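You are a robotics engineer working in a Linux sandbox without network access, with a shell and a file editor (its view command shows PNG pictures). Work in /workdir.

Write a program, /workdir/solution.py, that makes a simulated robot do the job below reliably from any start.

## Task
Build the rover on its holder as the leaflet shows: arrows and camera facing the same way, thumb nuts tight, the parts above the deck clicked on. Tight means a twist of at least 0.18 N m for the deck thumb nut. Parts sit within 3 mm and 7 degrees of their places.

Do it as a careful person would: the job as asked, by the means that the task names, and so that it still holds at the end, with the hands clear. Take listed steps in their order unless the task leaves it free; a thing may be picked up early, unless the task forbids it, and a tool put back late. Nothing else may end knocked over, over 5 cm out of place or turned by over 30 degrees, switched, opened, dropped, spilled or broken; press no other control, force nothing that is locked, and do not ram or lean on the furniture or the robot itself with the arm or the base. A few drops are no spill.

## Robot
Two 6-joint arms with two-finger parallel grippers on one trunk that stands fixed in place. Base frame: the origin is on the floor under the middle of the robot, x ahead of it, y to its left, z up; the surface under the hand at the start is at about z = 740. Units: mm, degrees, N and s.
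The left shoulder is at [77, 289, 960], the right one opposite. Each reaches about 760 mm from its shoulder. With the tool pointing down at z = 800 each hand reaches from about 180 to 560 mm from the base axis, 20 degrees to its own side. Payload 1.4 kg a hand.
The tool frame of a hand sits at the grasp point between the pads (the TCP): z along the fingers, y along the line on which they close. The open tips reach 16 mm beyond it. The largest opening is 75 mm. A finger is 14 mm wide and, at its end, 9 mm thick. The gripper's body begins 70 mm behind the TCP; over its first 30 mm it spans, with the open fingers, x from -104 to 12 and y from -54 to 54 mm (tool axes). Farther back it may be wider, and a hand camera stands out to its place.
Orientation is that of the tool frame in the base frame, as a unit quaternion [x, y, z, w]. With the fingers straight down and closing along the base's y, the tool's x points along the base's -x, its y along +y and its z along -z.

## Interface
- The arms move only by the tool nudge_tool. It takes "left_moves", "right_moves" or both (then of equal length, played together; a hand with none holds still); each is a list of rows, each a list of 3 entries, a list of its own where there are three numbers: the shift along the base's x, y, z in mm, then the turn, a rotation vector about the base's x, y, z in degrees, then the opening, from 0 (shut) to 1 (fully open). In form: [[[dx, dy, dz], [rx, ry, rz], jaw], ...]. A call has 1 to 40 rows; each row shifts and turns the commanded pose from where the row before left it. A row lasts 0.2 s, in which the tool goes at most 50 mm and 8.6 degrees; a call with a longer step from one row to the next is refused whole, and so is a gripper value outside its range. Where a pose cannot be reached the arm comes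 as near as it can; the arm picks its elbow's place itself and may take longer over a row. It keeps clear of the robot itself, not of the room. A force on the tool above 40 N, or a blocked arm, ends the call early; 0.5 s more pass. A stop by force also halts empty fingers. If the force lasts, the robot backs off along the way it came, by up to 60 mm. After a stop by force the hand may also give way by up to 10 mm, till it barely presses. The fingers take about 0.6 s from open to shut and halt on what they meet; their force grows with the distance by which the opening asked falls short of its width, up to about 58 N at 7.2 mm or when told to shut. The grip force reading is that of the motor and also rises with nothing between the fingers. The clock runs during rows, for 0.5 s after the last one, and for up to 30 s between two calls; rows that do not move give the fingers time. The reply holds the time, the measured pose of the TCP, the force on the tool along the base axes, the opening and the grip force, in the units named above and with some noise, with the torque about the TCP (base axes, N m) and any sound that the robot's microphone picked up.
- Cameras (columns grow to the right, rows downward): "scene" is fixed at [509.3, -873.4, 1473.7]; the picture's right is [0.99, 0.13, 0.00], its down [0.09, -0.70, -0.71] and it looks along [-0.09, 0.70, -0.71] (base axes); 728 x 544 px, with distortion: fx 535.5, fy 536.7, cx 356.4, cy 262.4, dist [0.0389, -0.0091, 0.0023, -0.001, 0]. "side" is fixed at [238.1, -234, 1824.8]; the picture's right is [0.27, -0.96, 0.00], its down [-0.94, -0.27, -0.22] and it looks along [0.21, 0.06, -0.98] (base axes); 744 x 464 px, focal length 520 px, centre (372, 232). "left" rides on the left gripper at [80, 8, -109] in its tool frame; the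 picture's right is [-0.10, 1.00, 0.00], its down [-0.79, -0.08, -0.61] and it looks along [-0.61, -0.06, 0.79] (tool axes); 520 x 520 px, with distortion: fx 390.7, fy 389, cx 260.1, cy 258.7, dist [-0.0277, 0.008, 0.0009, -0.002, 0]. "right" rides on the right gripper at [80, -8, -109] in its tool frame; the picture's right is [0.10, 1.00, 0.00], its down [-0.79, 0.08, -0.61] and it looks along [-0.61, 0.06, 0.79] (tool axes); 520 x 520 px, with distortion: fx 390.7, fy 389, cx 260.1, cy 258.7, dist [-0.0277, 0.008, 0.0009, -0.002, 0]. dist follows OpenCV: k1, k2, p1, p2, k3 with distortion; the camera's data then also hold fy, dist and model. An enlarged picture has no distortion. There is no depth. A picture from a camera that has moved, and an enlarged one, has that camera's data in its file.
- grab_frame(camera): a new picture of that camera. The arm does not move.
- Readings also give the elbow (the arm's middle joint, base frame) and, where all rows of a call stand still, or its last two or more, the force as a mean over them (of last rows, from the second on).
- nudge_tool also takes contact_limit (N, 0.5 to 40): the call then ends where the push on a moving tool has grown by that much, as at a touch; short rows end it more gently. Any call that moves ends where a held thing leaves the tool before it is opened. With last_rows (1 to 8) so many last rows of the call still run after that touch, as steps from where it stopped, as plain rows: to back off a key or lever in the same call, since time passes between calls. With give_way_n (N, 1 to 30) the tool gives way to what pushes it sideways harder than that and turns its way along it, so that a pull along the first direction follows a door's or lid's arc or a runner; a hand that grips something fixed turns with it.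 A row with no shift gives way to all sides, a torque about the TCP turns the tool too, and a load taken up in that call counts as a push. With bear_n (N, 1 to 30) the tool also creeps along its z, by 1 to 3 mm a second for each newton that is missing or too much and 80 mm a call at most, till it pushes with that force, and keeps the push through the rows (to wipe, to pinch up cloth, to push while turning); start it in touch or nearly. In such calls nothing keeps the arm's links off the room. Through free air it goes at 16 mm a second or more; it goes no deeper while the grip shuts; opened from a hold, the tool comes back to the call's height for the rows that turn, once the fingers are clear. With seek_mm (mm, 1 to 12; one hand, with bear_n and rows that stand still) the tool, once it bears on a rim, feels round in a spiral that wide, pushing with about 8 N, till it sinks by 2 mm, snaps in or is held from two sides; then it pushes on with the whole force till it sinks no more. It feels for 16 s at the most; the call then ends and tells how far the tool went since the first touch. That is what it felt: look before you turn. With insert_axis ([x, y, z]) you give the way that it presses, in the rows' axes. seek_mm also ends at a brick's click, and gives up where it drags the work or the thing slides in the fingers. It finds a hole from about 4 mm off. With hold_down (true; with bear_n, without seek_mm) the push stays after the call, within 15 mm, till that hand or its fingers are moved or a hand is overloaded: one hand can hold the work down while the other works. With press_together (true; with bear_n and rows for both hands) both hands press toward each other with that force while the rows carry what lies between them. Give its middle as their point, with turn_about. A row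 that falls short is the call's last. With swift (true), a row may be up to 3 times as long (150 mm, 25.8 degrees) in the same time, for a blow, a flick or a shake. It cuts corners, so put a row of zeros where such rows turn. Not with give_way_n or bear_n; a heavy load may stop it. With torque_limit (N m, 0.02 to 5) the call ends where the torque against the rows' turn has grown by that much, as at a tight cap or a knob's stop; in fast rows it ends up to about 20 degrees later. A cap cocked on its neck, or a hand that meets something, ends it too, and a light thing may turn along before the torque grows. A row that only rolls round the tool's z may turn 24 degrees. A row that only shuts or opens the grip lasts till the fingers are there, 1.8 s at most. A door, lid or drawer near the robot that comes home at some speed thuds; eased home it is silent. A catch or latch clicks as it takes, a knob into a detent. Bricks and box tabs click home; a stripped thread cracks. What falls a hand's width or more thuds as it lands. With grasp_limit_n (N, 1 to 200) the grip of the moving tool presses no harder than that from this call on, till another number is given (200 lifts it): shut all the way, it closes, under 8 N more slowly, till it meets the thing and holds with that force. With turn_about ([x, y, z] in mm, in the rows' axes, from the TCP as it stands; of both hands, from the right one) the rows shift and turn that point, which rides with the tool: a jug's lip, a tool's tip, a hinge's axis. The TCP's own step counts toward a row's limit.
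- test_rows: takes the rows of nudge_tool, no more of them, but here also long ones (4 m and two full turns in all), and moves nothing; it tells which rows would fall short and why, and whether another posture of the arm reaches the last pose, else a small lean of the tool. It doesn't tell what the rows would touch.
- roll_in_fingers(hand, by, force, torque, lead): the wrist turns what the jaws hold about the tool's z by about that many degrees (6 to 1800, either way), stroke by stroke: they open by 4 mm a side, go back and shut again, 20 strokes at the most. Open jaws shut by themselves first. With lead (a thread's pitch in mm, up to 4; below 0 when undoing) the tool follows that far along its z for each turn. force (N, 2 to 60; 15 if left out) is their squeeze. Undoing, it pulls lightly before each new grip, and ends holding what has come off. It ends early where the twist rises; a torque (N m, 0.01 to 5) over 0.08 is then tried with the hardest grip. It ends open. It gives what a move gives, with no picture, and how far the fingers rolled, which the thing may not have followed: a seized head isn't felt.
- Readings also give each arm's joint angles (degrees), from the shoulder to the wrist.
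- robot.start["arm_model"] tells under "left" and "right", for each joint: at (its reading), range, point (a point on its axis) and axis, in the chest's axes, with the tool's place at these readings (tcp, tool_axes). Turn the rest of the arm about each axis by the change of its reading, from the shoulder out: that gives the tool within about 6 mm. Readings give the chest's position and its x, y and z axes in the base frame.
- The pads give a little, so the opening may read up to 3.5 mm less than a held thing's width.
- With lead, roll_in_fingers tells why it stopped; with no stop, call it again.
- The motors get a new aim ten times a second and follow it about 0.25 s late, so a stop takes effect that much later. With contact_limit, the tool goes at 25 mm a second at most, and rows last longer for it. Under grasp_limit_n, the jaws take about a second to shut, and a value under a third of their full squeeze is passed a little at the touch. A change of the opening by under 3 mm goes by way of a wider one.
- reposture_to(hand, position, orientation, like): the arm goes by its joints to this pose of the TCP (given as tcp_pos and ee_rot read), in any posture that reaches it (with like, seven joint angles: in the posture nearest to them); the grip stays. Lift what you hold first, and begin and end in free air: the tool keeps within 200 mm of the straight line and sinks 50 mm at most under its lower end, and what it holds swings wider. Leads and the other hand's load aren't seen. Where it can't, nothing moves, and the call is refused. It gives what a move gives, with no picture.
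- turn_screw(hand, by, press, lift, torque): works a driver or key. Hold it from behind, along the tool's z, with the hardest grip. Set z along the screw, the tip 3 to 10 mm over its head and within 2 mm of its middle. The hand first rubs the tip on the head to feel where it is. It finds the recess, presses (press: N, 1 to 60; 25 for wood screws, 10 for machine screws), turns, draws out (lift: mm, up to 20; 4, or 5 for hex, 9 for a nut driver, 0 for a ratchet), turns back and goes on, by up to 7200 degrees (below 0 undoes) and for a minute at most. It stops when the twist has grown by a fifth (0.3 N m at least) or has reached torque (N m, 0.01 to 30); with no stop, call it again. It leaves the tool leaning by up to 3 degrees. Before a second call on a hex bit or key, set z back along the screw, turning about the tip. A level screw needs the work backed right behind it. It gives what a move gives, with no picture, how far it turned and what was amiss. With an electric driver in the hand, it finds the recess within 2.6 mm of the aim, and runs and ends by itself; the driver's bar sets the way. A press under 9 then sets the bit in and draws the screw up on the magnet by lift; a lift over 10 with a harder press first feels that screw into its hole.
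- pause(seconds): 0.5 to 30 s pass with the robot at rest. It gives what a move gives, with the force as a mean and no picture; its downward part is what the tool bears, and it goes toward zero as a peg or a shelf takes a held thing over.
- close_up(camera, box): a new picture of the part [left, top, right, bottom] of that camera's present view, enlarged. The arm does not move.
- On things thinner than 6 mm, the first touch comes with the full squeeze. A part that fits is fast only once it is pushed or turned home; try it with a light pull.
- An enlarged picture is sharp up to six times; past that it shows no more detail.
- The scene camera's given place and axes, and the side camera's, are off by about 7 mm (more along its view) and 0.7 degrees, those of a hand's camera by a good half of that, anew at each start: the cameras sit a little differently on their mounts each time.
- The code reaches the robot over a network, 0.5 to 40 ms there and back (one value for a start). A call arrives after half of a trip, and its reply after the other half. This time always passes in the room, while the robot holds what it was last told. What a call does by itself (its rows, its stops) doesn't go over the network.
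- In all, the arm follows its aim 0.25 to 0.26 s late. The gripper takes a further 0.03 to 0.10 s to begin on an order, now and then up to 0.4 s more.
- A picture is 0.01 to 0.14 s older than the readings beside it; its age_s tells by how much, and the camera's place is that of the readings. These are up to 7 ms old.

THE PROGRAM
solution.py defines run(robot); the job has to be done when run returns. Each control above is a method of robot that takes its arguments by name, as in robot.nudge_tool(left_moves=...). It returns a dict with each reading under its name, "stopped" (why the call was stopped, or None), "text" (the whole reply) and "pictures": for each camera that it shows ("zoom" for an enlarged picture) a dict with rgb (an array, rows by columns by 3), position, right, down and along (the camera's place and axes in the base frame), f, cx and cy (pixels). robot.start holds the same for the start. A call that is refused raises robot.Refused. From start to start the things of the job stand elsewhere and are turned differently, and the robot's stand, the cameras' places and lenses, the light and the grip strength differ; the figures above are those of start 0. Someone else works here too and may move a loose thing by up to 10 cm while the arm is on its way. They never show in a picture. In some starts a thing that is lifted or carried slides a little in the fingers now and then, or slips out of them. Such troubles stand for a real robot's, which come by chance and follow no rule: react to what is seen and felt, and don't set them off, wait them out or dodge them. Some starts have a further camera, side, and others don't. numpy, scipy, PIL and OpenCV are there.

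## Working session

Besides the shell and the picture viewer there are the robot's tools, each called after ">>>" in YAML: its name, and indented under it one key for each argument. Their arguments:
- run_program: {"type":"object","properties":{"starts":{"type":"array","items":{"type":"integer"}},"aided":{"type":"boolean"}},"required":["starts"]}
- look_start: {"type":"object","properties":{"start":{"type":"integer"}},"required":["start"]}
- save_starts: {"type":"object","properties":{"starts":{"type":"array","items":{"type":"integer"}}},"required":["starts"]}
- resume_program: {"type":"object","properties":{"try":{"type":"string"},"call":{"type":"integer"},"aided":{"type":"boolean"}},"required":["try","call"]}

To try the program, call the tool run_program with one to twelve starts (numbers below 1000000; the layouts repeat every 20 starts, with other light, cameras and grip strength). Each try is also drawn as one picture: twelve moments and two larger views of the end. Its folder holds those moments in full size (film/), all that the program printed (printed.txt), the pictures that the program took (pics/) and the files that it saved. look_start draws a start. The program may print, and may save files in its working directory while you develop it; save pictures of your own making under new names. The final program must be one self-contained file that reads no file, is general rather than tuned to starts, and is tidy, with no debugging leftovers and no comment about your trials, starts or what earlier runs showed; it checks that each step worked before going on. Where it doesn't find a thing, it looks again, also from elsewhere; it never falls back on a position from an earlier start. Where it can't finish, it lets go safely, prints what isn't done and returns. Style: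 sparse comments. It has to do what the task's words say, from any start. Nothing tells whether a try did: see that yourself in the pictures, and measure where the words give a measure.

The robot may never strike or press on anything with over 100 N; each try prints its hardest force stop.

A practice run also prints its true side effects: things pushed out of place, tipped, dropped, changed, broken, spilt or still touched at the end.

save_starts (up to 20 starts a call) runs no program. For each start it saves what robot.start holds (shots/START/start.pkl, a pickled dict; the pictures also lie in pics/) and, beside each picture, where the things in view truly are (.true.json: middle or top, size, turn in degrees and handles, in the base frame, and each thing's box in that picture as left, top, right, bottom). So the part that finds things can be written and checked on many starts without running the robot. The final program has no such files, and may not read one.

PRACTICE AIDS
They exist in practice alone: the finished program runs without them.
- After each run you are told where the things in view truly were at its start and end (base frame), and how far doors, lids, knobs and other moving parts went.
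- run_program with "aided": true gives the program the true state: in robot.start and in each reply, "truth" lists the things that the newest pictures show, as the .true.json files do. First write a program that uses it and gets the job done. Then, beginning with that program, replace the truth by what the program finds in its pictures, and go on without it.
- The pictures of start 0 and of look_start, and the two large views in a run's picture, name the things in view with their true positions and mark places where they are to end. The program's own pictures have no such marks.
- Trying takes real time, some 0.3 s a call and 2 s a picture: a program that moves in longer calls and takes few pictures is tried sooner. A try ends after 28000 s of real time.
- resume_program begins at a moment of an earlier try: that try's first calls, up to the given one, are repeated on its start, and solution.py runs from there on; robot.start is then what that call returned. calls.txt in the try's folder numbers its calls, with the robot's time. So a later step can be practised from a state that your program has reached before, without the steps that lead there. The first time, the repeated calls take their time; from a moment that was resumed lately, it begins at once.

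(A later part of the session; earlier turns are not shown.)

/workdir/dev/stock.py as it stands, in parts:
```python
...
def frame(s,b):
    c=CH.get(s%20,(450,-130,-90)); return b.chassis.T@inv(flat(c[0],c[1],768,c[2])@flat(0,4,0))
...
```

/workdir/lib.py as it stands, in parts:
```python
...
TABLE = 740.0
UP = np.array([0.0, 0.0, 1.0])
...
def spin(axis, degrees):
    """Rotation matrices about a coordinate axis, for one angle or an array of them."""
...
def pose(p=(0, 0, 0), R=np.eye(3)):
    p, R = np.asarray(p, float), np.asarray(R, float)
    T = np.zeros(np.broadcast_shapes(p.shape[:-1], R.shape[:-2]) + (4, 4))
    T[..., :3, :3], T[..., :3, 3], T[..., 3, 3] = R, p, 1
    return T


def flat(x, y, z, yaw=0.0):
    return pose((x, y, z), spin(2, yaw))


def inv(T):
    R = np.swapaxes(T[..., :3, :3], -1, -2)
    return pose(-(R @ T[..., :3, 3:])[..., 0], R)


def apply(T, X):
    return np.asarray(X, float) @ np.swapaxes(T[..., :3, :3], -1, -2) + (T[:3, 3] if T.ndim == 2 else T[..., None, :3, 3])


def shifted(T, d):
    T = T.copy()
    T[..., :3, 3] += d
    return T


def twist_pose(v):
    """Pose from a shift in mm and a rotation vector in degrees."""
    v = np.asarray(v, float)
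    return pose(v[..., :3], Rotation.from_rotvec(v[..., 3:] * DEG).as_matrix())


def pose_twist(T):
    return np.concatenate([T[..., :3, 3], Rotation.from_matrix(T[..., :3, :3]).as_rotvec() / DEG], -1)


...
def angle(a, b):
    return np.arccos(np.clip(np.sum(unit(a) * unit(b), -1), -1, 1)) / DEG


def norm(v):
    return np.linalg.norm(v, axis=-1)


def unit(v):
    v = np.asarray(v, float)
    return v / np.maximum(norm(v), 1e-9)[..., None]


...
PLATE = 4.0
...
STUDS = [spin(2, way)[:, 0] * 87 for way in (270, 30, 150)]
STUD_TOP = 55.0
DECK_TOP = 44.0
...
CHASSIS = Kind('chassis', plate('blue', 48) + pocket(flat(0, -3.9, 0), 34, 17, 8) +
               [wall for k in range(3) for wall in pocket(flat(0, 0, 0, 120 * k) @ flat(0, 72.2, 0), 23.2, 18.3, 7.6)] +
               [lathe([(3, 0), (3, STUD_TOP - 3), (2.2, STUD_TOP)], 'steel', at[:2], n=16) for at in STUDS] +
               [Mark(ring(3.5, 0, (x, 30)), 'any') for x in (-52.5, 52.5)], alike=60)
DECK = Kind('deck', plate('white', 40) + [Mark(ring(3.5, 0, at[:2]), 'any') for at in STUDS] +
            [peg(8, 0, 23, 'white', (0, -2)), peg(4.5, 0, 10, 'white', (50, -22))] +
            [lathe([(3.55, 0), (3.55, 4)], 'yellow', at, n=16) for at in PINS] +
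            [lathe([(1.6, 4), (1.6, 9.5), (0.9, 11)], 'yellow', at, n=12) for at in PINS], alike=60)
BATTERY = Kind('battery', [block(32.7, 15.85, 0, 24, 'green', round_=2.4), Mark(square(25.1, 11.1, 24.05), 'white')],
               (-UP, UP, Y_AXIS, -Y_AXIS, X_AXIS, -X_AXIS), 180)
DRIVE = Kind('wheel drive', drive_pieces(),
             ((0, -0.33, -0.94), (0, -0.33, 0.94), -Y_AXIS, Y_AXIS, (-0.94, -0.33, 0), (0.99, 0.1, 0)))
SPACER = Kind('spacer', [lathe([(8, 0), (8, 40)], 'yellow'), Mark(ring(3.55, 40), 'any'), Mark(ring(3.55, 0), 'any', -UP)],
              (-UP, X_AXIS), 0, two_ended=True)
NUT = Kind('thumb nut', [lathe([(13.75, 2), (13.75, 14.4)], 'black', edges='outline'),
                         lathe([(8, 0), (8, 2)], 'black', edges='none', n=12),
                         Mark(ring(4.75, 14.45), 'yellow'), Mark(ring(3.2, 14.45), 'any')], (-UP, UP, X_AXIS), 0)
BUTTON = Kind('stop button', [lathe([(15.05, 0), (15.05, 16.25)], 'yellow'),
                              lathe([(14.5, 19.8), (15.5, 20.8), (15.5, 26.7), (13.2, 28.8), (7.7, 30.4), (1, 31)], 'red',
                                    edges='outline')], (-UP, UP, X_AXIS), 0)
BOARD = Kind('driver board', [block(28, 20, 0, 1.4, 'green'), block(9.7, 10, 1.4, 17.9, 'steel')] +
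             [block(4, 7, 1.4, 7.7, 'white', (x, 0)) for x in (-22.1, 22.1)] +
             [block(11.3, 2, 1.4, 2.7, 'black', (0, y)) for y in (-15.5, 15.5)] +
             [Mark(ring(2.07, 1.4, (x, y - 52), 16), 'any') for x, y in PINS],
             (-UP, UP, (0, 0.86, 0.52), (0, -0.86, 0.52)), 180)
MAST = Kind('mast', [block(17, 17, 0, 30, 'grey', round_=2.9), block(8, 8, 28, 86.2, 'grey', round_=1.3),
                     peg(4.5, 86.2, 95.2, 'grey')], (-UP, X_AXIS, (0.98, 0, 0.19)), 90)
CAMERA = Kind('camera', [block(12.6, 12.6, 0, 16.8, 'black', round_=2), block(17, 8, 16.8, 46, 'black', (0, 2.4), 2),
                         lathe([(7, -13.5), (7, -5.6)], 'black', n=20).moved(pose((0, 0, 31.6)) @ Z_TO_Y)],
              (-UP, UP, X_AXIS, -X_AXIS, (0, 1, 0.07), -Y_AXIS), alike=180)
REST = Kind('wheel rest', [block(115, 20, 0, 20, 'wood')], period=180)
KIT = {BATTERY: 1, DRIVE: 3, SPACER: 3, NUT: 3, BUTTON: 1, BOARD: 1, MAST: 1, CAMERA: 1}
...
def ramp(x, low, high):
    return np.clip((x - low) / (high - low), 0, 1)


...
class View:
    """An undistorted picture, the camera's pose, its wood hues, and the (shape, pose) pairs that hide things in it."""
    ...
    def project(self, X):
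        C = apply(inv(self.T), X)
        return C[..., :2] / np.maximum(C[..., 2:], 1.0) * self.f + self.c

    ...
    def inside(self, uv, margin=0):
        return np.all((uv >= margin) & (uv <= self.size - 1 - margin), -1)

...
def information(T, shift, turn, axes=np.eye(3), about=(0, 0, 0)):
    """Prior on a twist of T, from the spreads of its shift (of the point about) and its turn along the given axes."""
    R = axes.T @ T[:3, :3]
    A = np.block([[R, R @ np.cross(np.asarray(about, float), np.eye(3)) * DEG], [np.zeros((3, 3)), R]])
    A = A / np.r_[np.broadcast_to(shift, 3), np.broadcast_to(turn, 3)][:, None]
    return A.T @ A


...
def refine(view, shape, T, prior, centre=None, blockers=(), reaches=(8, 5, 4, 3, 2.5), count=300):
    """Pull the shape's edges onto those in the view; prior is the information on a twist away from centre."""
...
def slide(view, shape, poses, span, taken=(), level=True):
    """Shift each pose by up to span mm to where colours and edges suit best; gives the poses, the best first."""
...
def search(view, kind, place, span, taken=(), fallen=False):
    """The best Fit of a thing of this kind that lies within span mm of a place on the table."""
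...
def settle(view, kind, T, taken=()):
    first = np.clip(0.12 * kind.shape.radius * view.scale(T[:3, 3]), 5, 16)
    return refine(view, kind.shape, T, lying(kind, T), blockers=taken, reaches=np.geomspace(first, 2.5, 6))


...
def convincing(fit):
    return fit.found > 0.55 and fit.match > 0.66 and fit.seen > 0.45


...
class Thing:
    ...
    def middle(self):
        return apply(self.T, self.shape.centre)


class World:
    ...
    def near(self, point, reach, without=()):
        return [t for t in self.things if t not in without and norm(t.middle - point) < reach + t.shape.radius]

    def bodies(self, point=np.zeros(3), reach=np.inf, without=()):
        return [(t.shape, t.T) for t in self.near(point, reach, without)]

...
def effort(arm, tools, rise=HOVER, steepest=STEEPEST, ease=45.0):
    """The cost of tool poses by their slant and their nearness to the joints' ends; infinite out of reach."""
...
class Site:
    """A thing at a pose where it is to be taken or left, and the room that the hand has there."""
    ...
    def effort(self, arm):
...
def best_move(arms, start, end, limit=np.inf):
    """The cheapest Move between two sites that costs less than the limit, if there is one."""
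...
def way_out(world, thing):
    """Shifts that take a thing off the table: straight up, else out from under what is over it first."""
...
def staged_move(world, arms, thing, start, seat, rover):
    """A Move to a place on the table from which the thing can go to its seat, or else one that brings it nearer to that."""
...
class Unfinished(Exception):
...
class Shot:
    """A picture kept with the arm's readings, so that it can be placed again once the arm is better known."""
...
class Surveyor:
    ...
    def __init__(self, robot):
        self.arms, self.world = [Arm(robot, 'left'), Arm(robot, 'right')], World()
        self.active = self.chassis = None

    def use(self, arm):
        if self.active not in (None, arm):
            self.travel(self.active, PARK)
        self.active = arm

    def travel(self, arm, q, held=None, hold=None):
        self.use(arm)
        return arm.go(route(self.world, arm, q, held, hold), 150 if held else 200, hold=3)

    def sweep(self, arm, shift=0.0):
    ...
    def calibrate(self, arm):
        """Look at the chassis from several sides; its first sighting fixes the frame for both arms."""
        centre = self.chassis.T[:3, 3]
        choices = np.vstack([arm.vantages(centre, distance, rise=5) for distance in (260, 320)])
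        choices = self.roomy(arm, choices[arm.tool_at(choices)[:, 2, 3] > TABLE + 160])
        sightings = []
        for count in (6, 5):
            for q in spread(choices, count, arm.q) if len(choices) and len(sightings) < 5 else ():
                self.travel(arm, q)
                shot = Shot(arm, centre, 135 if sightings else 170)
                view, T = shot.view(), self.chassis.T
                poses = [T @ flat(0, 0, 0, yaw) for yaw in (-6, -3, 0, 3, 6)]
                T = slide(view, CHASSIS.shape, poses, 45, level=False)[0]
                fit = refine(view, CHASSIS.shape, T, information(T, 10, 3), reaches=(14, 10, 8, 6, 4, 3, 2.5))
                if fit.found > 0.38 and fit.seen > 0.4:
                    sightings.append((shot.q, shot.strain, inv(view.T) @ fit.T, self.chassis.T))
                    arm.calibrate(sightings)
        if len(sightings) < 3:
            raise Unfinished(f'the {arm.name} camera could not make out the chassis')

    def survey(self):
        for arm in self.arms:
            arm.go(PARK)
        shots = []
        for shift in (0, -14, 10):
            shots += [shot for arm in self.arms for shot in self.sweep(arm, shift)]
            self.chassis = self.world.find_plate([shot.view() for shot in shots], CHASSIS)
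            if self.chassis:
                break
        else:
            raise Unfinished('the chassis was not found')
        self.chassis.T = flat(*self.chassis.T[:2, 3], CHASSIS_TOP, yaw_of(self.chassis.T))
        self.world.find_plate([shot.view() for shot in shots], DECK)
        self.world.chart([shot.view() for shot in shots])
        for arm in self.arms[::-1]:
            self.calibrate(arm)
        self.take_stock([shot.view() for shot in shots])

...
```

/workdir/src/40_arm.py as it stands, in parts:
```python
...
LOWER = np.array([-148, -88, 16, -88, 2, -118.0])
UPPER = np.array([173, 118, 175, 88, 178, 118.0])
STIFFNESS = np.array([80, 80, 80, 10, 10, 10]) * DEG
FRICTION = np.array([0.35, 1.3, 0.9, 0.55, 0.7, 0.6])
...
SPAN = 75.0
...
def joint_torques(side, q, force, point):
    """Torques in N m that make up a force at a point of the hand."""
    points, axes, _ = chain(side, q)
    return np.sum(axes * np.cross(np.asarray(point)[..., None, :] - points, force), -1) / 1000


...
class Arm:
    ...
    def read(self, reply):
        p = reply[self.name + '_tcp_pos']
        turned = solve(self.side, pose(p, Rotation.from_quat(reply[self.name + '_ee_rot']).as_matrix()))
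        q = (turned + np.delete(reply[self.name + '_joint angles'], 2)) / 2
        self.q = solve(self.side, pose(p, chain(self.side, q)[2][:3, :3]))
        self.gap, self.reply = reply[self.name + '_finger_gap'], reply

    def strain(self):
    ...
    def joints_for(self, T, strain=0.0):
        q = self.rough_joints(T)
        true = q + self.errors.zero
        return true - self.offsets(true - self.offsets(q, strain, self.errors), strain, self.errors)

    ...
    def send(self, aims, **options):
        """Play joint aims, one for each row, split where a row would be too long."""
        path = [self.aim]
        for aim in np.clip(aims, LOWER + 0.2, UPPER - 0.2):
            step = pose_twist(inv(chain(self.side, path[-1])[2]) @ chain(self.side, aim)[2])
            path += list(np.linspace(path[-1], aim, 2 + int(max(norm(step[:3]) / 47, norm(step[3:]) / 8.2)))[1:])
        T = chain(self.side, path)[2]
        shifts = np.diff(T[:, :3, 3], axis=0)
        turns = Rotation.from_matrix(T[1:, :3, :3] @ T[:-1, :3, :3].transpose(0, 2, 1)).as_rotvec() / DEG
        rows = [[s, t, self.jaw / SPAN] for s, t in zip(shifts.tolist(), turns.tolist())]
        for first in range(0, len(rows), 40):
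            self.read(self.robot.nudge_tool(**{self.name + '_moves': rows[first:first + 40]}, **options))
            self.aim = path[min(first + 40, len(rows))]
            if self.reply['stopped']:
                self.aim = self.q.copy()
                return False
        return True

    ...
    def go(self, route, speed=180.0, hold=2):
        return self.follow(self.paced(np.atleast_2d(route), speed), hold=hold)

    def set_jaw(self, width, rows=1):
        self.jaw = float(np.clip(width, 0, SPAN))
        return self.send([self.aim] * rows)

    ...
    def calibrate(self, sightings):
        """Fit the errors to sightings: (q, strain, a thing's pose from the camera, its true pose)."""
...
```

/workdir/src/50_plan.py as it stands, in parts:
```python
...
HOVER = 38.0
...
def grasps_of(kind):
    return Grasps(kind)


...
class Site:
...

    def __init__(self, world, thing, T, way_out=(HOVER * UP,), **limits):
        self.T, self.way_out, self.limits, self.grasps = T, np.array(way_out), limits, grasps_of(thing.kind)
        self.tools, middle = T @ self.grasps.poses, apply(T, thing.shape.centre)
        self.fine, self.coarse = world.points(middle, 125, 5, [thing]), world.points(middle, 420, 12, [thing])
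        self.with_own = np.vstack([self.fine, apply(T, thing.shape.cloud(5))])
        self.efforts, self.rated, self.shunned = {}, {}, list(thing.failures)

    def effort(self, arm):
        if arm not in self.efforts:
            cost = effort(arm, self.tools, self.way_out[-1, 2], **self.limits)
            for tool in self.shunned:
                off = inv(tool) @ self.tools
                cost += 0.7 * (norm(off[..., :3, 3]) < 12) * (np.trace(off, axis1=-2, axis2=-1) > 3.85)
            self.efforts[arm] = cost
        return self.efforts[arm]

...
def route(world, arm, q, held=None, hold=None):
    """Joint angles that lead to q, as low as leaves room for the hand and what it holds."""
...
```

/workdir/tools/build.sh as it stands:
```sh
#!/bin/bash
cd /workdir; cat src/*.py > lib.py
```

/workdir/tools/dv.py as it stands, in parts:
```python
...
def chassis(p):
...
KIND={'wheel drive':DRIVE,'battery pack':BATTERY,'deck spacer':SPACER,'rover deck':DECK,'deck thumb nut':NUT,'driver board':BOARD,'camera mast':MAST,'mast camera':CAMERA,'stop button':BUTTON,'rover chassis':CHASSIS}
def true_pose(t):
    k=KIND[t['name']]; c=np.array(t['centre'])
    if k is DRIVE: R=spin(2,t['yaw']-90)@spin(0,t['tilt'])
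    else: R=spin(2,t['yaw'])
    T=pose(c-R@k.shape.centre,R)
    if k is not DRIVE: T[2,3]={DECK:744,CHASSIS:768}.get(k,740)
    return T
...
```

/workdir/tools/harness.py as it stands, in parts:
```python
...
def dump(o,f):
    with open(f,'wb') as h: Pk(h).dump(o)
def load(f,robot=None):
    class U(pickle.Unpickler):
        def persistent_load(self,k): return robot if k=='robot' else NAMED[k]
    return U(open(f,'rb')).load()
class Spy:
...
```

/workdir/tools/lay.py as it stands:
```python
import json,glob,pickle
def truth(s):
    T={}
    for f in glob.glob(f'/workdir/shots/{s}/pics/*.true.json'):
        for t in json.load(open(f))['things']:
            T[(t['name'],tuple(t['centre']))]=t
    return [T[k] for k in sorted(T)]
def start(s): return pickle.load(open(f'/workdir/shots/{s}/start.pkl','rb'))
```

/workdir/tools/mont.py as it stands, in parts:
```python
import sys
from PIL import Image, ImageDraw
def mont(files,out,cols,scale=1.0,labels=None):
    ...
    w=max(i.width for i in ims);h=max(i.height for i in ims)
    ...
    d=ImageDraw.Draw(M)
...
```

View /workdir/v/a.png

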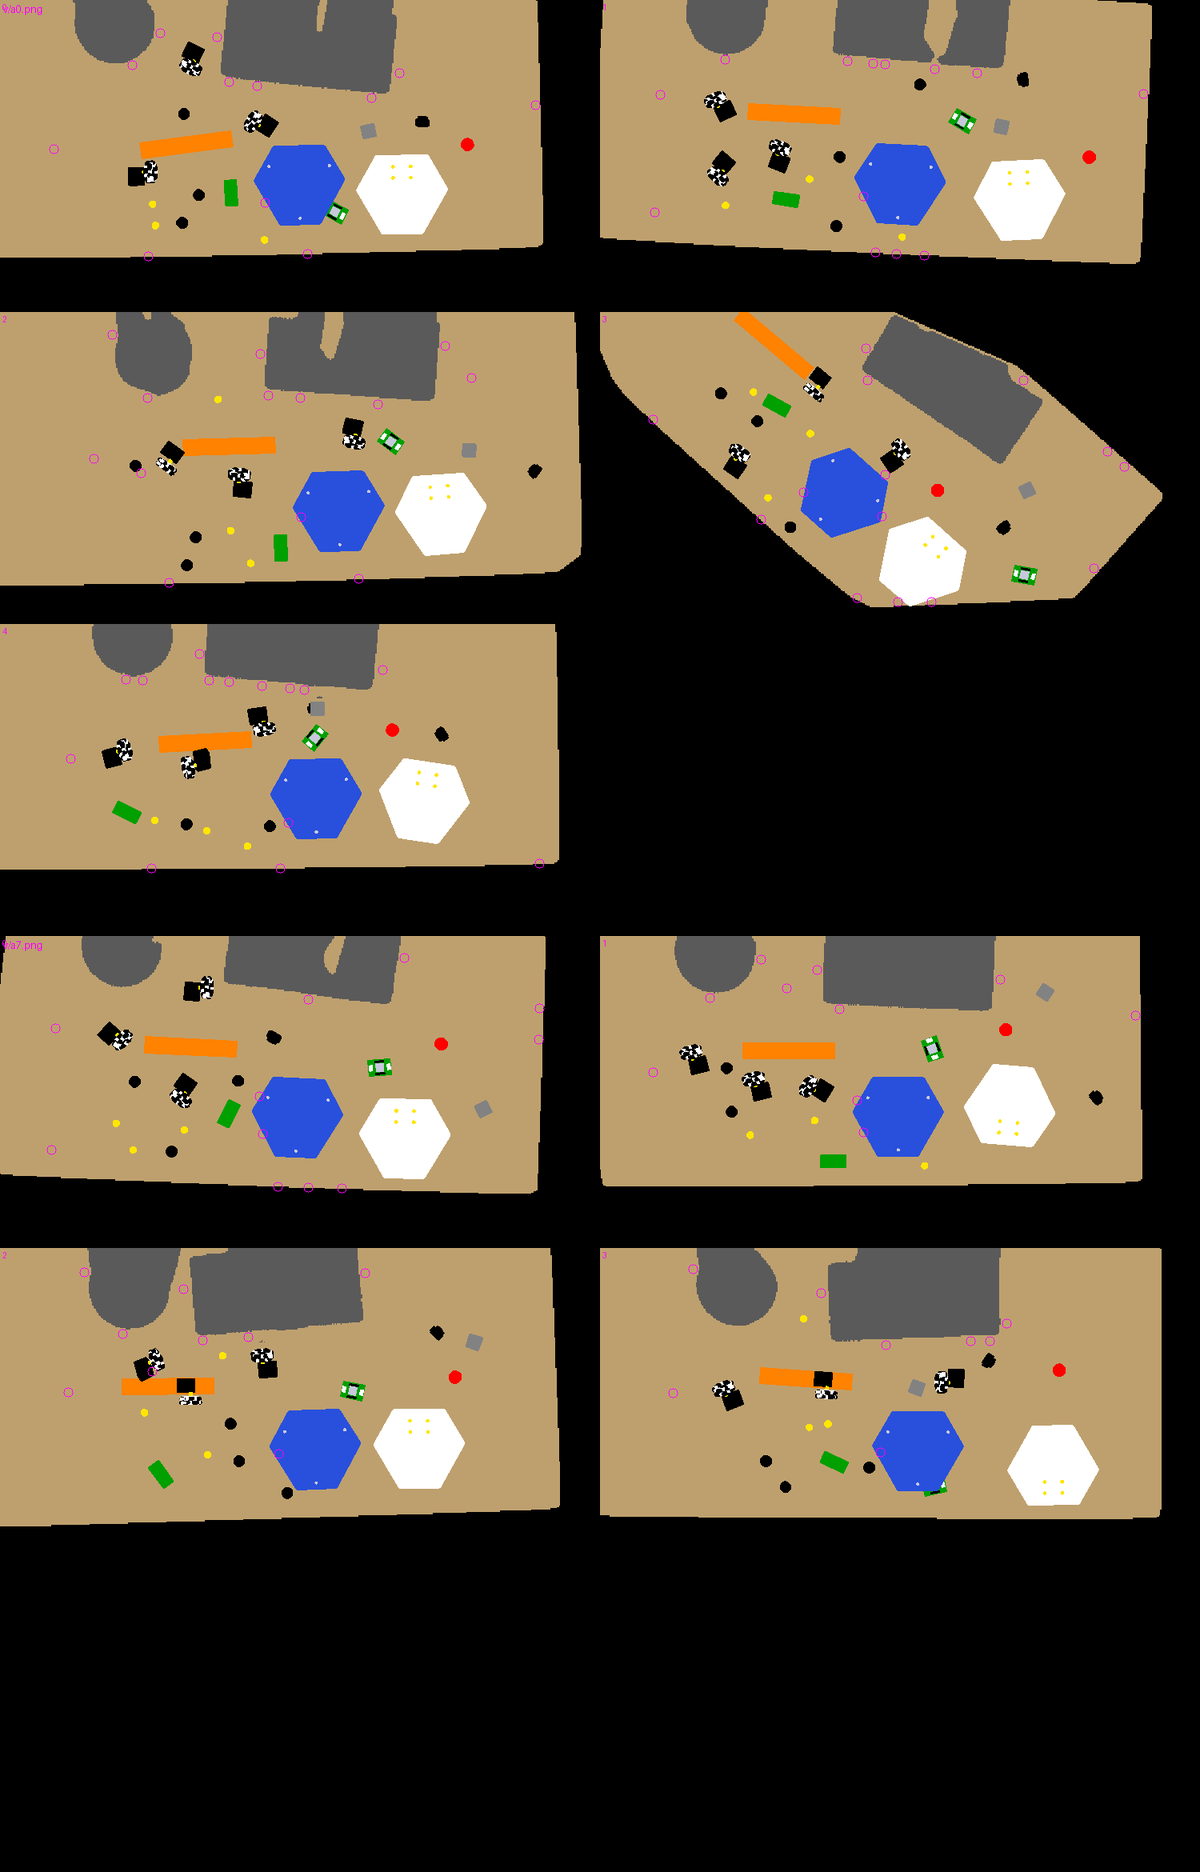

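```bash
cd /workdir && git init -q 2>/dev/null; printf 'runs\nshots\nv\nstart0\n__pycache__\n' > .gitignore; git mv -k src/70_main.py src/60_survey.py 2>/dev/null; [ -f src/70_main.py ] && mv src/70_main.py src/60_survey.py; printf '\n\n' >> src/60_survey.py
cat > src/55_steps.py <<'E'
# ---------------------------------------------------------------- the leaflet's steps

class Step:
    """Where the parts of a kind sit on their base, how deep they go in, and how they are pushed home."""

    def __init__(self, kind, base, seats, depth, push=4.0, clicks=False, **limits):
        self.kind, self.base, self.seats, self.depth = kind, base, seats, depth
        self.push, self.clicks, self.limits = push, clicks, {'steepest': 50, 'ease': 32, **limits}

    def site(self, world, thing, T):
        return Site(world, thing, T, [(self.depth + 12) * UP], **self.limits)


STEPS = [
    Step(BATTERY, CHASSIS, [flat(0, -3.9, 0)], 8),
    Step(DRIVE, CHASSIS, [flat(0, 0, 0, 120 * k) @ flat(0, 72.2, 0) for k in range(3)], 7.6),
    Step(SPACER, CHASSIS, [pose(at) for at in STUDS], STUD_TOP),
    Step(DECK, CHASSIS, [flat(0, 0, DECK_TOP)], STUD_TOP - DECK_TOP + PLATE),
    Step(NUT, DECK, [pose(at) for at in STUDS], STUD_TOP - DECK_TOP, ease=10),
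    Step(BUTTON, DECK, [flat(50, -22, 0)], 10, 20, True),
    Step(BOARD, DECK, [flat(0, 52, 4)], 7, 20, True),
    Step(MAST, DECK, [flat(0, -2, 0)], 23, 20, True),
    Step(CAMERA, MAST, [flat(0, 0, 86.2)], 9, 20, True),
]


def choose(world, arms, step, things, seats, rover):
    """The next Move toward filling one of the seats, with its thing, and the seat's number if it ends there."""
    starts = {thing: Site(world, thing, thing.T, way_out(world, thing)) for thing in things}
    ends = {(thing, k): step.site(world, thing, T) for thing in things for k, T in seats.items()}
    best, limit = None, np.inf
    for (thing, k), end in ends.items():
        move = best_move(arms, starts[thing], end, limit)
        if move:
            best, limit = (move, thing, k), move.cost
    for thing in sorted(things, key=lambda t: min(starts[t].effort(arm).min() for arm in arms)):
        if limit < 2.2:
            break
        k = min(seats, key=lambda k: min(ends[thing, k].effort(arm).min() for arm in arms))
        move = staged_move(world, arms, thing, starts[thing], ends[thing, k], rover)
        if move and move.cost + 0.6 < limit:
            return move, thing, None
    return best


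E
cat > dev/plans.py <<'E'
from harness import *
from dv import KIND,true_pose
from lay import truth
sys.path.insert(0,'dev'); from stock import frame
def slant(T): return round(float(angle(T[:3,2],-UP)))
def world(s):
    b=load(f'/tmp/w{s}.pkl'); w=b.world; F=frame(s,b)
    for th in list(w.things):
        if th.loose and not [t for t in truth(s) if KIND.get(t['name']) is th.kind and norm(apply(F,t['centre'])-th.middle)<18]: w.things.remove(th)
    for t in truth(s):
        k=KIND.get(t['name'])
        if k in KIT and not [th for th in w.things if th.kind is k and norm(apply(F,t['centre'])-th.middle)<18]: w.things.append(Thing(k,F@true_pose(t)))
    for th in w.things:
        if th.loose and th.kind is not DRIVE or th.kind is REST: th.T[2,3]+=TABLE-apply(th.T,th.shape.points)[:,2].min()
    return b
if __name__=='__main__':
  for s in map(int,sys.argv[1:]):
    b=world(s); w=b.world; out=[]; T0=time.time(); bases={CHASSIS:b.chassis}
    for step in STEPS:
        seats={k:bases[step.base].T@S for k,S in enumerate(step.seats)}; n=0
        while seats and n<10:
            n+=1; things=[t for t in w.things if t.kind is step.kind and t.loose]; t0=time.time()
            r=choose(w,b.arms,step,things,seats,b.chassis.T)
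            if not r:
                out.append(f'**{step.kind.name[-6:]} NONE {things[0].middle.round()}**'); things[0].T=seats.popitem()[1]; things[0].loose=False; bases[step.kind]=things[0]; continue
            m,t,k=r; out.append(f"{step.kind.name[-6:]}{'>' if k is None else ''}:{m.arm.name[0]}{slant(t.T@m.grasp)}/{slant(m.goal@m.grasp)} c{m.cost:.1f}"+('x' if len(m.start.way_out)>1 else '')+(f' ({time.time()-t0:.0f}s)' if time.time()-t0>3 else ''))
            t.T=m.goal
            if k is not None: t.T=seats.pop(k); t.loose=False; bases[step.kind]=t
    print(s,round(time.time()-T0),'; '.join(out),flush=True)
E
./py dev/plans.py 0 1 3 4 6 & (sleep 1; ./py dev/plans.py 7 10 14 18); wait
```

```text
7 27 attery:r1/0 c0.2;  drive:l3/22 c0.9 (5s);  drive>:l26/26 c2.7;  drive:r12/8 c0.4; ** drive NONE [768. 124. 760.]**; spacer:l7/7 c0.1; spacer:r14/15 c0.7; spacer:l22/23 c0.8; deck:r1/0 c0.1; mb nut:l7/7 c0.9; mb nut:r7/7 c1.1; mb nut>:l7/7 c1.1 (10s); mb nut:r0/0 c0.3; button:r30/30 c1.7;  board:r0/0 c0.2; mast:r1/0 c0.1; camera>:r52/52 c3.2; camera:r7/7 c0.1
0 30 attery:r7/7 c0.2;  drive:l12/8 c0.4 (4s);  drive:r27/7 c1.0;  drive>:l55/56 c5.2;  drive:r4/15 c0.6; spacer:r1/0 c0.0; spacer:l22/23 c0.8; spacer:r30/30 c1.4; deck:r1/0 c0.1; mb nut:l0/0 c0.4; mb nut>:l0/0 c0.9 (10s); mb nut:r0/0 c0.3; mb nut>:l22/22 c1.8 (4s); mb nut:r0/0 c0.3; button:r0/0 c0.2; ** board NONE [ 370. -218.  749.]**; mast:r8/7 c0.1; camera>:r22/22 c0.8; camera:r7/7 c0.1
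1 11 attery:r7/7 c1.1;  drive:l13/8 c0.4;  drive>:l12/12 c1.6;  drive:r27/7 c0.8;  drive>:l20/19 c1.5;  drive:r12/8 c0.4; spacer:r1/0 c0.1; spacer:r8/7 c0.3; spacer:l22/23 c0.8; deck:r1/0 c0.1; mb nut:r0/0 c0.3; mb nut:r7/7 c1.7; mb nut>:r37/38 c2.8 (3s); mb nut:r0/0 c0.3; button:r8/7 c0.5;  board:r22/22 c1.1; mast:r15/15 c0.4; camera>:r45/45 c2.9; camera:r7/7 c0.1
10 14 attery:r1/0 c0.1;  drive:r28/7 c0.8;  drive:l21/8 c1.1;  drive>:l12/12 c1.2;  drive:r12/8 c0.4; spacer:r1/0 c0.0; spacer:r1/0 c0.0; spacer:l30/30 c1.3; deck:r1/0 c0.1; mb nut:l7/7 c1.1; mb nut>:l0/0 c1.0 (9s); mb nut:r0/0 c0.3; **mb nut NONE [774. 150. 747.]**; button:r30/30 c1.8;  board:r22/22 c1.2; mast>:r60/60 c4.1; mast:r0/0 c0.0; camera>:r15/15 c0.6; camera:r7/7 c0.1
14 10 attery:r31/30 c1.8;  drive:l15/15 c0.6;  drive:r27/7 c0.8;  drive>:l24/55 c4.8;  drive:r4/15 c1.0; spacer:r1/0 c0.0; spacer:l14/15 c0.7; spacer>:l38/38 c1.7; spacer:r0/0 c0.0; deck:r1/0 c0.1; mb nut:r0/0 c0.3; mb nut:r0/0 c0.3; mb nut:r1/0 c0.9; button:r8/7 c0.5;  board:r0/0 c0.2; mast>:r45/45 c2.3; mast:r0/0 c0.0; camera>:r45/45 c2.3; camera:r0/0 c0.0
3 17 attery:r0/0 c0.1;  drive:r12/8 c0.6;  drive:r11/30 c1.9;  drive>:l9/29 c2.9;  drive:r19/0 c0.8; spacer:r1/0 c0.0; spacer:r1/0 c0.0; spacer>:l46/45 c2.4; spacer:r0/0 c0.0; deck:r0/0 c0.1; mb nut:r1/0 c0.3; mb nut:r0/0 c0.4; mb nut>:l0/0 c1.0 (9s); mb nut:r0/0 c0.3; **button NONE [ 744. -559.  756.]**;  board:r7/7 c0.4; mast:r8/7 c0.2; camera:r30/30 c1.8
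18 13 attery:r0/0 c0.1;  drive:r12/8 c0.4;  drive>:l12/12 c1.6;  drive:r19/0 c0.8;  drive>:l22/3 c1.0;  drive:r12/8 c0.4; spacer:r1/0 c0.0; spacer:r7/7 c0.2; **spacer NONE [722. 110. 760.]**; deck:r1/0 c0.1; mb nut:r0/0 c0.3; mb nut:r0/0 c0.4x; mb nut>:l0/0 c0.9 (7s); mb nut:r0/0 c0.3; button:r30/30 c1.7; ** board NONE [ 303. -216.  749.]**; mast:r7/8 c0.1; camera>:r14/15 c0.7; camera:r0/0 c0.0
4 9 attery:l31/30 c2.4;  drive:r5/15 c0.7;  drive:l12/8 c0.7;  drive>:l44/26 c3.6;  drive:l12/8 c0.4; spacer:l2/0 c0.0; spacer:l16/15 c0.5; spacer:l38/38 c2.1; deck:r0/0 c0.1; mb nut:l0/0 c0.4; mb nut>:l15/15 c1.3 (3s); mb nut:l0/0 c0.3; mb nut>:l37/38 c3.1; mb nut:l0/0 c0.7; button:r0/0 c0.2;  board:r7/7 c0.3; mast:r15/15 c0.3; camera>:r1/0 c0.6; camera:l15/15 c0.3
6 7 attery>:l1/0 c0.5; attery:r0/0 c0.1;  drive:l3/22 c1.0;  drive:r38/7 c1.1; ** drive NONE [657. -36. 761.]**; spacer:r2/0 c0.0; spacer:r2/0 c0.0; spacer:r30/30 c1.4; deck:r0/0 c0.1; mb nut:r0/0 c0.4; mb nut:r0/0 c0.6; mb nut>:l15/15 c1.3x (4s); mb nut:r0/0 c0.3; button:r0/0 c0.3; ** board NONE [ 615. -168.  749.]**; mast:r30/30 c1.4; camera:r22/23 c0.7
```

```bash
cd /workdir && python3 - <<'E'
s=open('/workdir/src/50_plan.py').read()
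s=s.replace('''    def __init__(self, world, thing, T, way_out=(HOVER * UP,), **limits):
        self.T, self.way_out, self.limits, self.grasps = T, np.array(way_out), limits, grasps_of(thing.kind)
''','''    def __init__(self, world, thing, T, way_out=(HOVER * UP,), favoured=None, **limits):
        self.T, self.way_out, self.favoured, self.limits = T, np.array(way_out), favoured, limits
        self.grasps = grasps_of(thing.kind)
''')
s=s.replace('''            self.efforts[arm] = cost
''','''            if self.favoured is not None:
                cost += 0.4 * ramp(4 - np.trace(inv(self.favoured) @ self.tools, axis1=-2, axis2=-1), 0, 0.2)
            self.efforts[arm] = cost
''')
open('/workdir/src/50_plan.py','w').write(s)

s=open('/workdir/src/40_arm.py').read()
s=s.replace('''    def set_jaw(self''','''    def glide(self, targets, speed=70.0, hold=3):
        """Move the tool along straight lines through the poses."""
        tools = [self.tool]
        for T in targets:
            start, twist = tools[-1], pose_twist(inv(tools[-1]) @ T)
            tools += list(start @ twist_pose(np.linspace(0, 1, 2 + int(norm(twist[:3]) / 12))[1:, None] * twist))
        q = self.joints_for(np.array(tools), self.strain())
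        steps = np.diff(q, axis=0)
        strain = np.where(np.abs(steps) > 0.1, np.sign(steps), self.strain())
        return self.go(np.clip(self.joints_for(np.array(tools[1:]), strain), LOWER, UPPER), speed, hold)

    def push(self, force, point, q=None, rows=4, hold=3):
        """Build up a force at a point of the hand, with the joints drawn toward q."""
        q = self.q if q is None else q
        torque = joint_torques(self.side, self.q, force, point)
        ways = np.sign(self.joints_for(shifted(self.tool, 3 * unit(force))) - self.joints_for(self.tool))
        aim = q + self.sag + FRICTION * ways + torque / STIFFNESS
        return self.send(np.vstack([np.linspace(self.aim, aim, rows + 1)[1:], [aim] * hold]))

    def relax(self):
        return self.send(np.linspace(self.aim, self.q + self.sag, 3)[1:])

    def set_jaw(self''')
s=s.replace("        self.gap, self.reply = reply[self.name + '_finger_gap'], reply\n","        self.gap, self.stopped, self.text = reply[self.name + '_finger_gap'], reply.get('stopped'), reply.get('text', '')\n")
s=s.replace("if self.reply['stopped']:","if self.stopped:")
open('/workdir/src/40_arm.py','w').write(s)
s=open('/workdir/src/60_survey.py').read()
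s=s.replace('''        self.active = self.chassis = None
''','''        self.active = self.chassis = self.held = self.hold = None
''').replace('''    def travel(self, arm, q, held=None, hold=None):
        self.use(arm)
        return arm.go(route(self.world, arm, q, held, hold), 150 if held else 200, hold=3)
''','''    def travel(self, arm, q):
        self.use(arm)
        q = np.clip(q, LOWER + [1, 1, 5, 1, 1, 1], UPPER - 1)
        return arm.go(route(self.world, arm, q, self.held, self.hold), 150 if self.held else 200, hold=3)
''')
s=s.replace('''        if len(sightings) < 3:
            raise Unfinished(f'the {arm.name} camera could not make out the chassis')
''','''        if len(sightings) < 3:
            raise Unfinished(f'the {arm.name} camera could not make out the chassis')
        return shots
''').replace("        sightings = []\n","        sightings, shots = [], []\n").replace('''                shot = Shot(arm, centre, 135 if sightings else 170)
''','''                shot = Shot(arm, centre, 150 if sightings else 170)
                shots.append(shot)
''').replace("            self.calibrate(arm)\n","            shots += self.calibrate(arm)\n")
open('/workdir/src/60_survey.py','w').write(s)
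E
cat > src/70_skills.py <<'E'
# ---------------------------------------------------------------- handling

class Lost(Exception):
    """The part is not where it was thought to be."""


def centred(hold, grasp):
    """The nearest pose in the hand that the closed fingers allow."""
    off = pose_twist(hold @ grasp)
    return twist_pose(off * [1, 0, 1, 0, 1, 0]) @ inv(grasp)


class Builder(Surveyor):
    def look(self, arm, point=None, radius=None):
        return Shot(arm, point, radius).view()

    def refit(self, view, thing, span):
        """Correct a thing's pose from the view, if it shows it within span mm of where it was."""
        others = self.world.bodies(thing.middle, 110, [thing, self.held])
        fit = settle(view, thing.kind, slide(view, thing.shape, [thing.T], span, others)[0], others)
        say('refit', thing.kind.name, pose_twist(inv(thing.T) @ fit.T), fit.found, fit.match, fit.seen, view=view, item=(thing.shape, fit.T))
        if convincing(fit):
            thing.T, thing.trust = fit.T, fit.score
        return convincing(fit)

    def locate(self, arm, thing):
        view = self.look(arm)
        for other in self.world.near(thing.middle, 70, [thing]):
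            if (other.loose or other.kind is REST) and view.inside(view.project(other.middle), 10):
                self.refit(view, other, 10)
        if not self.refit(view, thing, 16):
            fit = search(view, thing.kind, thing.middle, 30, self.world.bodies(thing.middle, 130, [thing]), fallen=True)
            say('search', fit.found, fit.match, fit.seen, view=view, item=(thing.shape, fit.T))
            if not convincing(fit):
                raise Lost
            thing.T = fit.T

    def take(self, thing, move):
        """Pick the thing up; gives the move as it was carried out, or None if it is still on the table."""
        arm = move.arm
        self.use(arm)
        for _ in range(3):
            above = shifted(thing.T @ move.grasp, move.way_in + 22 * UP)
            arm.jaw = min(move.opening + 10, SPAN)
            self.travel(arm, arm.joints_for(above))
            self.locate(arm, thing)
            move = best_move([arm], Site(self.world, thing, thing.T, way_out(self.world, thing), arm.tool), move.end)
            if move is None:
                return None
            off = pose_twist(inv(above) @ shifted(thing.T @ move.grasp, move.way_in + 22 * UP))
            if norm(off[:3]) < 22 and norm(off[3:]) < 18:
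                break
        else:
            return None
        arm.jaw = move.opening
        arm.glide([shifted(thing.T @ move.grasp, move.way_in), thing.T @ move.grasp])
        for _ in range(3):
            view, others = self.look(arm), self.world.bodies(thing.middle, 110, [thing])
            fit = refine(view, thing.shape, thing.T, information(thing.T, (2, 2, 1), (1, 1, 2), about=thing.shape.centre), blockers=others)
            thing.T = fit.T if fit.found > 0.4 else thing.T
            off = pose_twist(inv(arm.tool) @ thing.T @ move.grasp)
            say('at grasp', off, fit.found, fit.match, view=view, item=(thing.shape, fit.T))
            if fit.found < 0.3 or fit.match < 0.5:
                arm.glide([shifted(arm.tool, move.way_in)])
                raise Lost
            if np.all(np.abs(off) < [2, 2, 1.6, 3, 4, 4]):
                break
            arm.glide([thing.T @ move.grasp])
        self.hold = centred(inv(arm.tool) @ thing.T, move.grasp)
        arm.set_jaw(0)
        say('closed', arm.gap, move.width)
        if not -4.5 < arm.gap - move.width < 3:
            thing.failures.append(thing.T @ move.grasp)
            arm.set_jaw(move.opening)
            arm.glide([shifted(arm.tool, move.way_in)])
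            return None
        self.held, self.move = thing, move
        arm.glide([shifted(arm.tool, shift) for shift in move.start.way_out], hold=0)
        self.check_grip()
        return move

    def check_grip(self):
        arm, thing = self.active, self.held
        thing.T = arm.tool @ self.hold
        if arm.gap < self.move.width - 7:
            self.held = None
            raise Lost

    def measure_hold(self, view):
        """Find how the thing sits in the fingers now."""
        arm, thing, grasp = self.active, self.held, self.move.grasp
        tool, others = arm.tool, self.world.bodies(thing.middle, 60, [thing])

        def pulled(hold):
            T = tool @ centred(hold, grasp)
            prior = information(T, (3, 0.6, 3), (0.8, 4, 0.8), tool[:3, :3], grasp[:3, 3])
            return refine(view, thing.shape, tool @ hold, prior, T, others, (10, 7, 5, 4, 3, 2.5))

        fit = pulled(self.hold)
        if fit.found < 0.6 or fit.match < 0.66:
            turns = pose((0, 0, 9)) @ pose(R=spin(1, np.arange(-40, 41, 8))) @ pose((0, 0, -9))
            poses = slide(view, thing.shape, tool @ turns @ self.hold, 14, level=False)[:3]
            fit = max([fit] + [pulled(inv(tool) @ T) for T in poses], key=lambda f: f.score)
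        say('hold', pose_twist(inv(tool) @ fit.T @ grasp), fit.found, fit.match, fit.seen, view=view, item=(thing.shape, fit.T))
        if fit.found > 0.35:
            self.hold, thing.T = inv(tool) @ fit.T, fit.T

    def let_go(self, opening, way):
        arm, thing = self.active, self.held
        arm.relax()
        thing.T, self.held = arm.tool @ self.hold, None
        arm.set_jaw(opening)
        arm.glide([shifted(arm.tool, way)], hold=2)

    def put_down(self, move):
        arm, thing = move.arm, self.held
        self.travel(arm, arm.joints_for(shifted(move.goal, 25 * UP) @ inv(self.hold)))
        self.check_grip()
        self.measure_hold(self.look(arm))
        arm.glide([shifted(move.goal, lift * UP) @ inv(self.hold) for lift in (14, -5)], 40)
        self.check_grip()
        say('down', pose_twist(inv(move.goal) @ thing.T))
        self.let_go(move.release, move.way_back)
        thing.T, thing.failures = pose(np.r_[thing.T[:2, 3], move.goal[2, 3]], thing.T[:3, :3]), []

    def sight(self, base, goal):
        """Measure the held thing and its base in one picture; gives the goal as this arm must reach for it."""
        arm, view = self.active, self.look(self.active)
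        self.measure_hold(view)
        others = self.world.bodies(base.middle, 60, [base])
        prior = information(base.T, (3, 3, 2), (0.4, 0.4, 0.6), about=apply(inv(base.T), goal[:3, 3]))
        fit = refine(view, base.shape, base.T, prior, blockers=others, reaches=(12, 9, 6, 4, 3, 2.5), count=500)
        seen = fit.T @ inv(base.T) @ goal if fit.found > 0.3 else goal
        say('base', pose_twist(inv(goal) @ seen), fit.found, fit.seen, 'part', pose_twist(inv(seen) @ self.held.T), view=view, item=(base.shape, fit.T))
        return seen

    def insert(self, step, base, move):
        """Put the held thing into its seat and press it home; tells whether it went in."""
        arm, thing = move.arm, self.held

        def tool_for(lift):
            return shifted(goal, lift * UP) @ inv(self.hold)

        def height():
            self.check_grip()
            say('   at', pose_twist(inv(goal) @ thing.T), arm.text[-90:] if 'ound' in arm.text else '')
            return thing.T[2, 3] - goal[2, 3]

        goal = move.goal
        self.travel(arm, arm.joints_for(tool_for(step.depth + 20)))
        self.check_grip()
        goal = self.sight(base, move.goal)
        for attempt in range(6):
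            arm.glide([tool_for(step.depth + 11), tool_for(step.depth + 5)], 40)
            self.check_grip()
            goal = self.sight(base, move.goal)
            arm.glide([tool_for(step.depth + 1.5), tool_for(step.depth - 9)], 20)
            if height() < step.depth - 3.5:
                break
            self.sight(base, move.goal)
            arm.glide([tool_for(step.depth + 11)], 40, hold=0)
        else:
            return False
        if step.depth > 12:
            arm.glide([tool_for(-2)], 35)
            height()
        arm.push(-step.push * UP, goal[:3, 3])
        height()
        self.sight(base, move.goal)
        return True


E
cat > src/80_main.py <<'E'
# ---------------------------------------------------------------- the job

class Job(Builder):
    def __init__(self, robot):
        super().__init__(robot)
        self.fitted = {}

    def base_of(self, step):
        return self.chassis if step.base is CHASSIS else self.fitted[step.base, 0]

    def carry_out(self, step):
        base = self.base_of(step)
        for _ in range(8 + 6 * len(step.seats)):
            seats = {k: base.T @ seat for k, seat in enumerate(step.seats) if (step.kind, k) not in self.fitted}
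            if not seats:
                return
            checkpoint(self, step)
            things = [t for t in self.world.things if t.kind is step.kind and t.loose]
            move, thing, k = choose(self.world, self.arms, step, things, seats, self.chassis.T)
            say('==', step.kind.name, thing.middle, move.arm.name, 'seat', k, move.cost, angle((thing.T @ move.grasp)[:3, 2], -UP), angle((move.goal @ move.grasp)[:3, 2], -UP))
            move = self.take(thing, move)
            if move and k is None:
                self.put_down(move)
            elif move:
                if not self.insert(step, base, move):
                    raise Unfinished('no')
                self.let_go(move.release, move.way_back)
                thing.T, thing.loose, self.fitted[step.kind, k] = seats[k], False, thing
        raise Unfinished(f'the {step.kind.name} could not be fitted')

    def build(self):
        for step in STEPS:
            self.carry_out(step)
E
cat >> tools/harness.py <<'E'
CUR={}
def fmt(x):
    if isinstance(x,np.ndarray): return '['+' '.join(f'{v:.1f}' for v in x.ravel())+']'
    return f'{x:.2f}' if isinstance(x,(float,np.floating)) else str(x)
def say(*a,view=None,item=None):
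    spy=CUR.get('spy'); n=spy.n if spy else 0; line=f'{n} '+' '.join(map(fmt,a))
    if 'log' in CUR: CUR['log'].write(line+'\n'); CUR['log'].flush()
    else: print(line)
    if view is not None and spy:
        os.makedirs('views',exist_ok=True); V=CUR.setdefault('view',[None,[]])
        if V[0] is not view: V[:]=[view,[]]
        V[1].append((line,item)); dump((dict(rgb=view.rgb,f=view.f[0],fy=view.f[1],cx=view.c[0]+.5,cy=view.c[1]+.5),view.T,view.wood,view.blockers,V[1]),f'views/{n}.pkl')
def checkpoint(job,step=None):
    if 'spy' in CUR: dump(job,f"ck{CUR['spy'].n}.pkl")
lib.say=say; lib.checkpoint=checkpoint
def getview(run,n):
    p,T,w,bl,items=load(f'/workdir/runs/{run}/views/{n}.pkl'); return View(p,T,w,bl),items
def begin(robot):
    """a Job, fresh or from the checkpoint named in /workdir/resume.txt (run call)"""
    CUR['log']=open('say.txt','w')
    if robot.start['time']>0:
        run,n=open('/workdir/resume.txt').read().split(); spy=CUR['spy']=Spy(robot,int(n)); f=f'/workdir/runs/{run}/ck{n}.pkl'
        if os.path.exists(f): job=load(f,spy)
        else:
            job=load(f"/tmp/w{run.split('start')[1]}.pkl",spy)
        job.__class__=Job; job.__dict__.setdefault('fitted',{}); job.__dict__.setdefault('held',None); job.__dict__.setdefault('hold',None)
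        for a in job.arms: a.read(robot.start)
    else:
        spy=CUR['spy']=Spy(robot); job=Job(spy); job.survey()
    return job
def finish():
    spy=CUR['spy']; dump(spy.log,'calls.pkl'); print('calls',spy.n,'cpu',round(time.process_time()))
E
sed -i "s/print(f'  \[{s.n}\] {k} STOP',r.get('stopped'),r\['text'\]\[:260\].replace('\\\\n',' | '))/say(k,'STOP',r.get('stopped'),r['text'][:260].replace('\\\\n',' | '))/" tools/harness.py; grep -n STOP tools/harness.py
cat > solution.py <<'E'
import sys; sys.path[:0]=['/workdir','/workdir/tools']
from harness import *
def run(robot):
    job=begin(robot)
    try:
        for step in STEPS[:4]: job.carry_out(step)
        checkpoint(job)
    except Exception: print(traceback.format_exc()[-600:])
    finish()
E
tools/build.sh; echo 017_start1 54 > resume.txt; git add -A >/dev/null; git commit -qm wip
```

```text
25:            if r.get('stopped') or 'out of reach' in r['text'] or 'would meet' in r['text']: say(k,'STOP',r.get('stopped'),r['text'][:260].replace('\n',' | '))
bash: git: command not found
bash: git: command not found
```

>>> resume_program:
  try: "017_start1"
  call: 54

```text
start 1: the program ran to its end; ended at 108 s after 0 calls; force stops 0; side effects: none; picture: runs/018_start1/film.png
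truly, at the start (base frame, mm): wheel drive middle [471.0, 313.0, 762.0], turned 142.0 degrees; wheel drive middle [505.0, 175.0, 762.0], turned -18.0 degrees; wheel drive middle [625.0, 325.0, 762.0], turned 27.0 degrees; battery pack middle [402.0, 150.0, 752.0], turned -96.0 degrees; deck spacer middle [381.0, 301.0, 760.0], turned 57.0 degrees; deck spacer middle [321.0, -143.0, 760.0], turned 103.0 degrees; deck spacer middle [456.0, 93.0, 760.0], turned -100.0 degrees; rover deck middle [425.0, -425.0, 754.0], turned -84.0 degrees; deck thumb nut middle [512.0, 20.0, 747.0], turned -69.0 degrees; deck thumb nut middle [339.0, 24.0, 747.0], turned -2.0 degrees; deck thumb nut middle [697.0, -167.0, 747.0], turned -17.0 degrees; driver board middle [614.0, -277.0, 749.0], turned 63.0 degrees; camera mast middle [605.0, -375.0, 787.0], turned -7.0 degrees; mast camera middle [726.0, -422.0, 763.0], turned -168.0 degrees; stop button middle [532.0, -590.0, 755.0], turned 27.0 degrees; rover chassis middle [450.0, -130.0, 793.0], turned -90.0 degrees
truly, at the end (base frame, mm): wheel drive middle [471.0, 313.0, 762.0], turned 142.0 degrees; wheel drive middle [505.0, 175.0, 762.0], turned -18.0 degrees; wheel drive middle [625.0, 325.0, 762.0], turned 27.0 degrees; battery pack middle [402.0, 150.0, 752.0], turned -96.0 degrees; deck spacer middle [381.0, 301.0, 760.0], turned 57.0 degrees; deck spacer middle [321.0, -143.0, 760.0], turned 103.0 degrees; deck spacer middle [456.0, 93.0, 760.0], turned -100.0 degrees; rover deck middle [425.0, -425.0, 754.0], turned -84.0 degrees; deck thumb nut middle [512.0, 20.0, 747.0], turned -69.0 degrees; deck thumb nut middle [339.0, 24.0, 747.0], turned -2.0 degrees; deck thumb nut middle [697.0, -167.0, 747.0], turned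 -17.0 degrees; driver board middle [614.0, -277.0, 749.0], turned 63.0 degrees; camera mast middle [605.0, -375.0, 787.0], turned -7.0 degrees; mast camera middle [726.0, -422.0, 763.0], turned -168.0 degrees; stop button middle [532.0, -590.0, 755.0], turned 27.0 degrees; rover chassis middle [450.0, -130.0, 793.0], turned -90.0 degrees
^^^^^^^^^^^^^^^^^^^^^^^^^^^^^^^^^^^^^^^^^^^^^^^^^^^^^^^^^^^
  File "/workdir/lib.py", line 921, in go
    return self.follow(self.paced(np.atleast_2d(route), speed), hold=hold)
           ~~~~~~~~~~~^^^^^^^^^^^^^^^^^^^^^^^^^^^^^^^^^^^^^^^^^^^^^^^^^^^^
  File "/workdir/lib.py", line 903, in follow
    done = self.send(np.vstack([aims] + [aims[-1]] * hold))
  File "/workdir/lib.py", line 887, in send
    self.read(self.robot.nudge_tool(**{self.name + '_moves': rows[first:first + 40]}, **options))
              ^^^^^^^^^^^^^^^^^^^^^
AttributeError: 'NoneType' object has no attribute 'nudge_tool'

calls 54 cpu 3
```

```bash
cd /workdir && rm -f .gitignore && sed -i 's/for a in job.arms: a.read(robot.start)/for a in job.arms: a.robot=spy; a.read(robot.start)/' tools/harness.py
```

```text
(no output)
```

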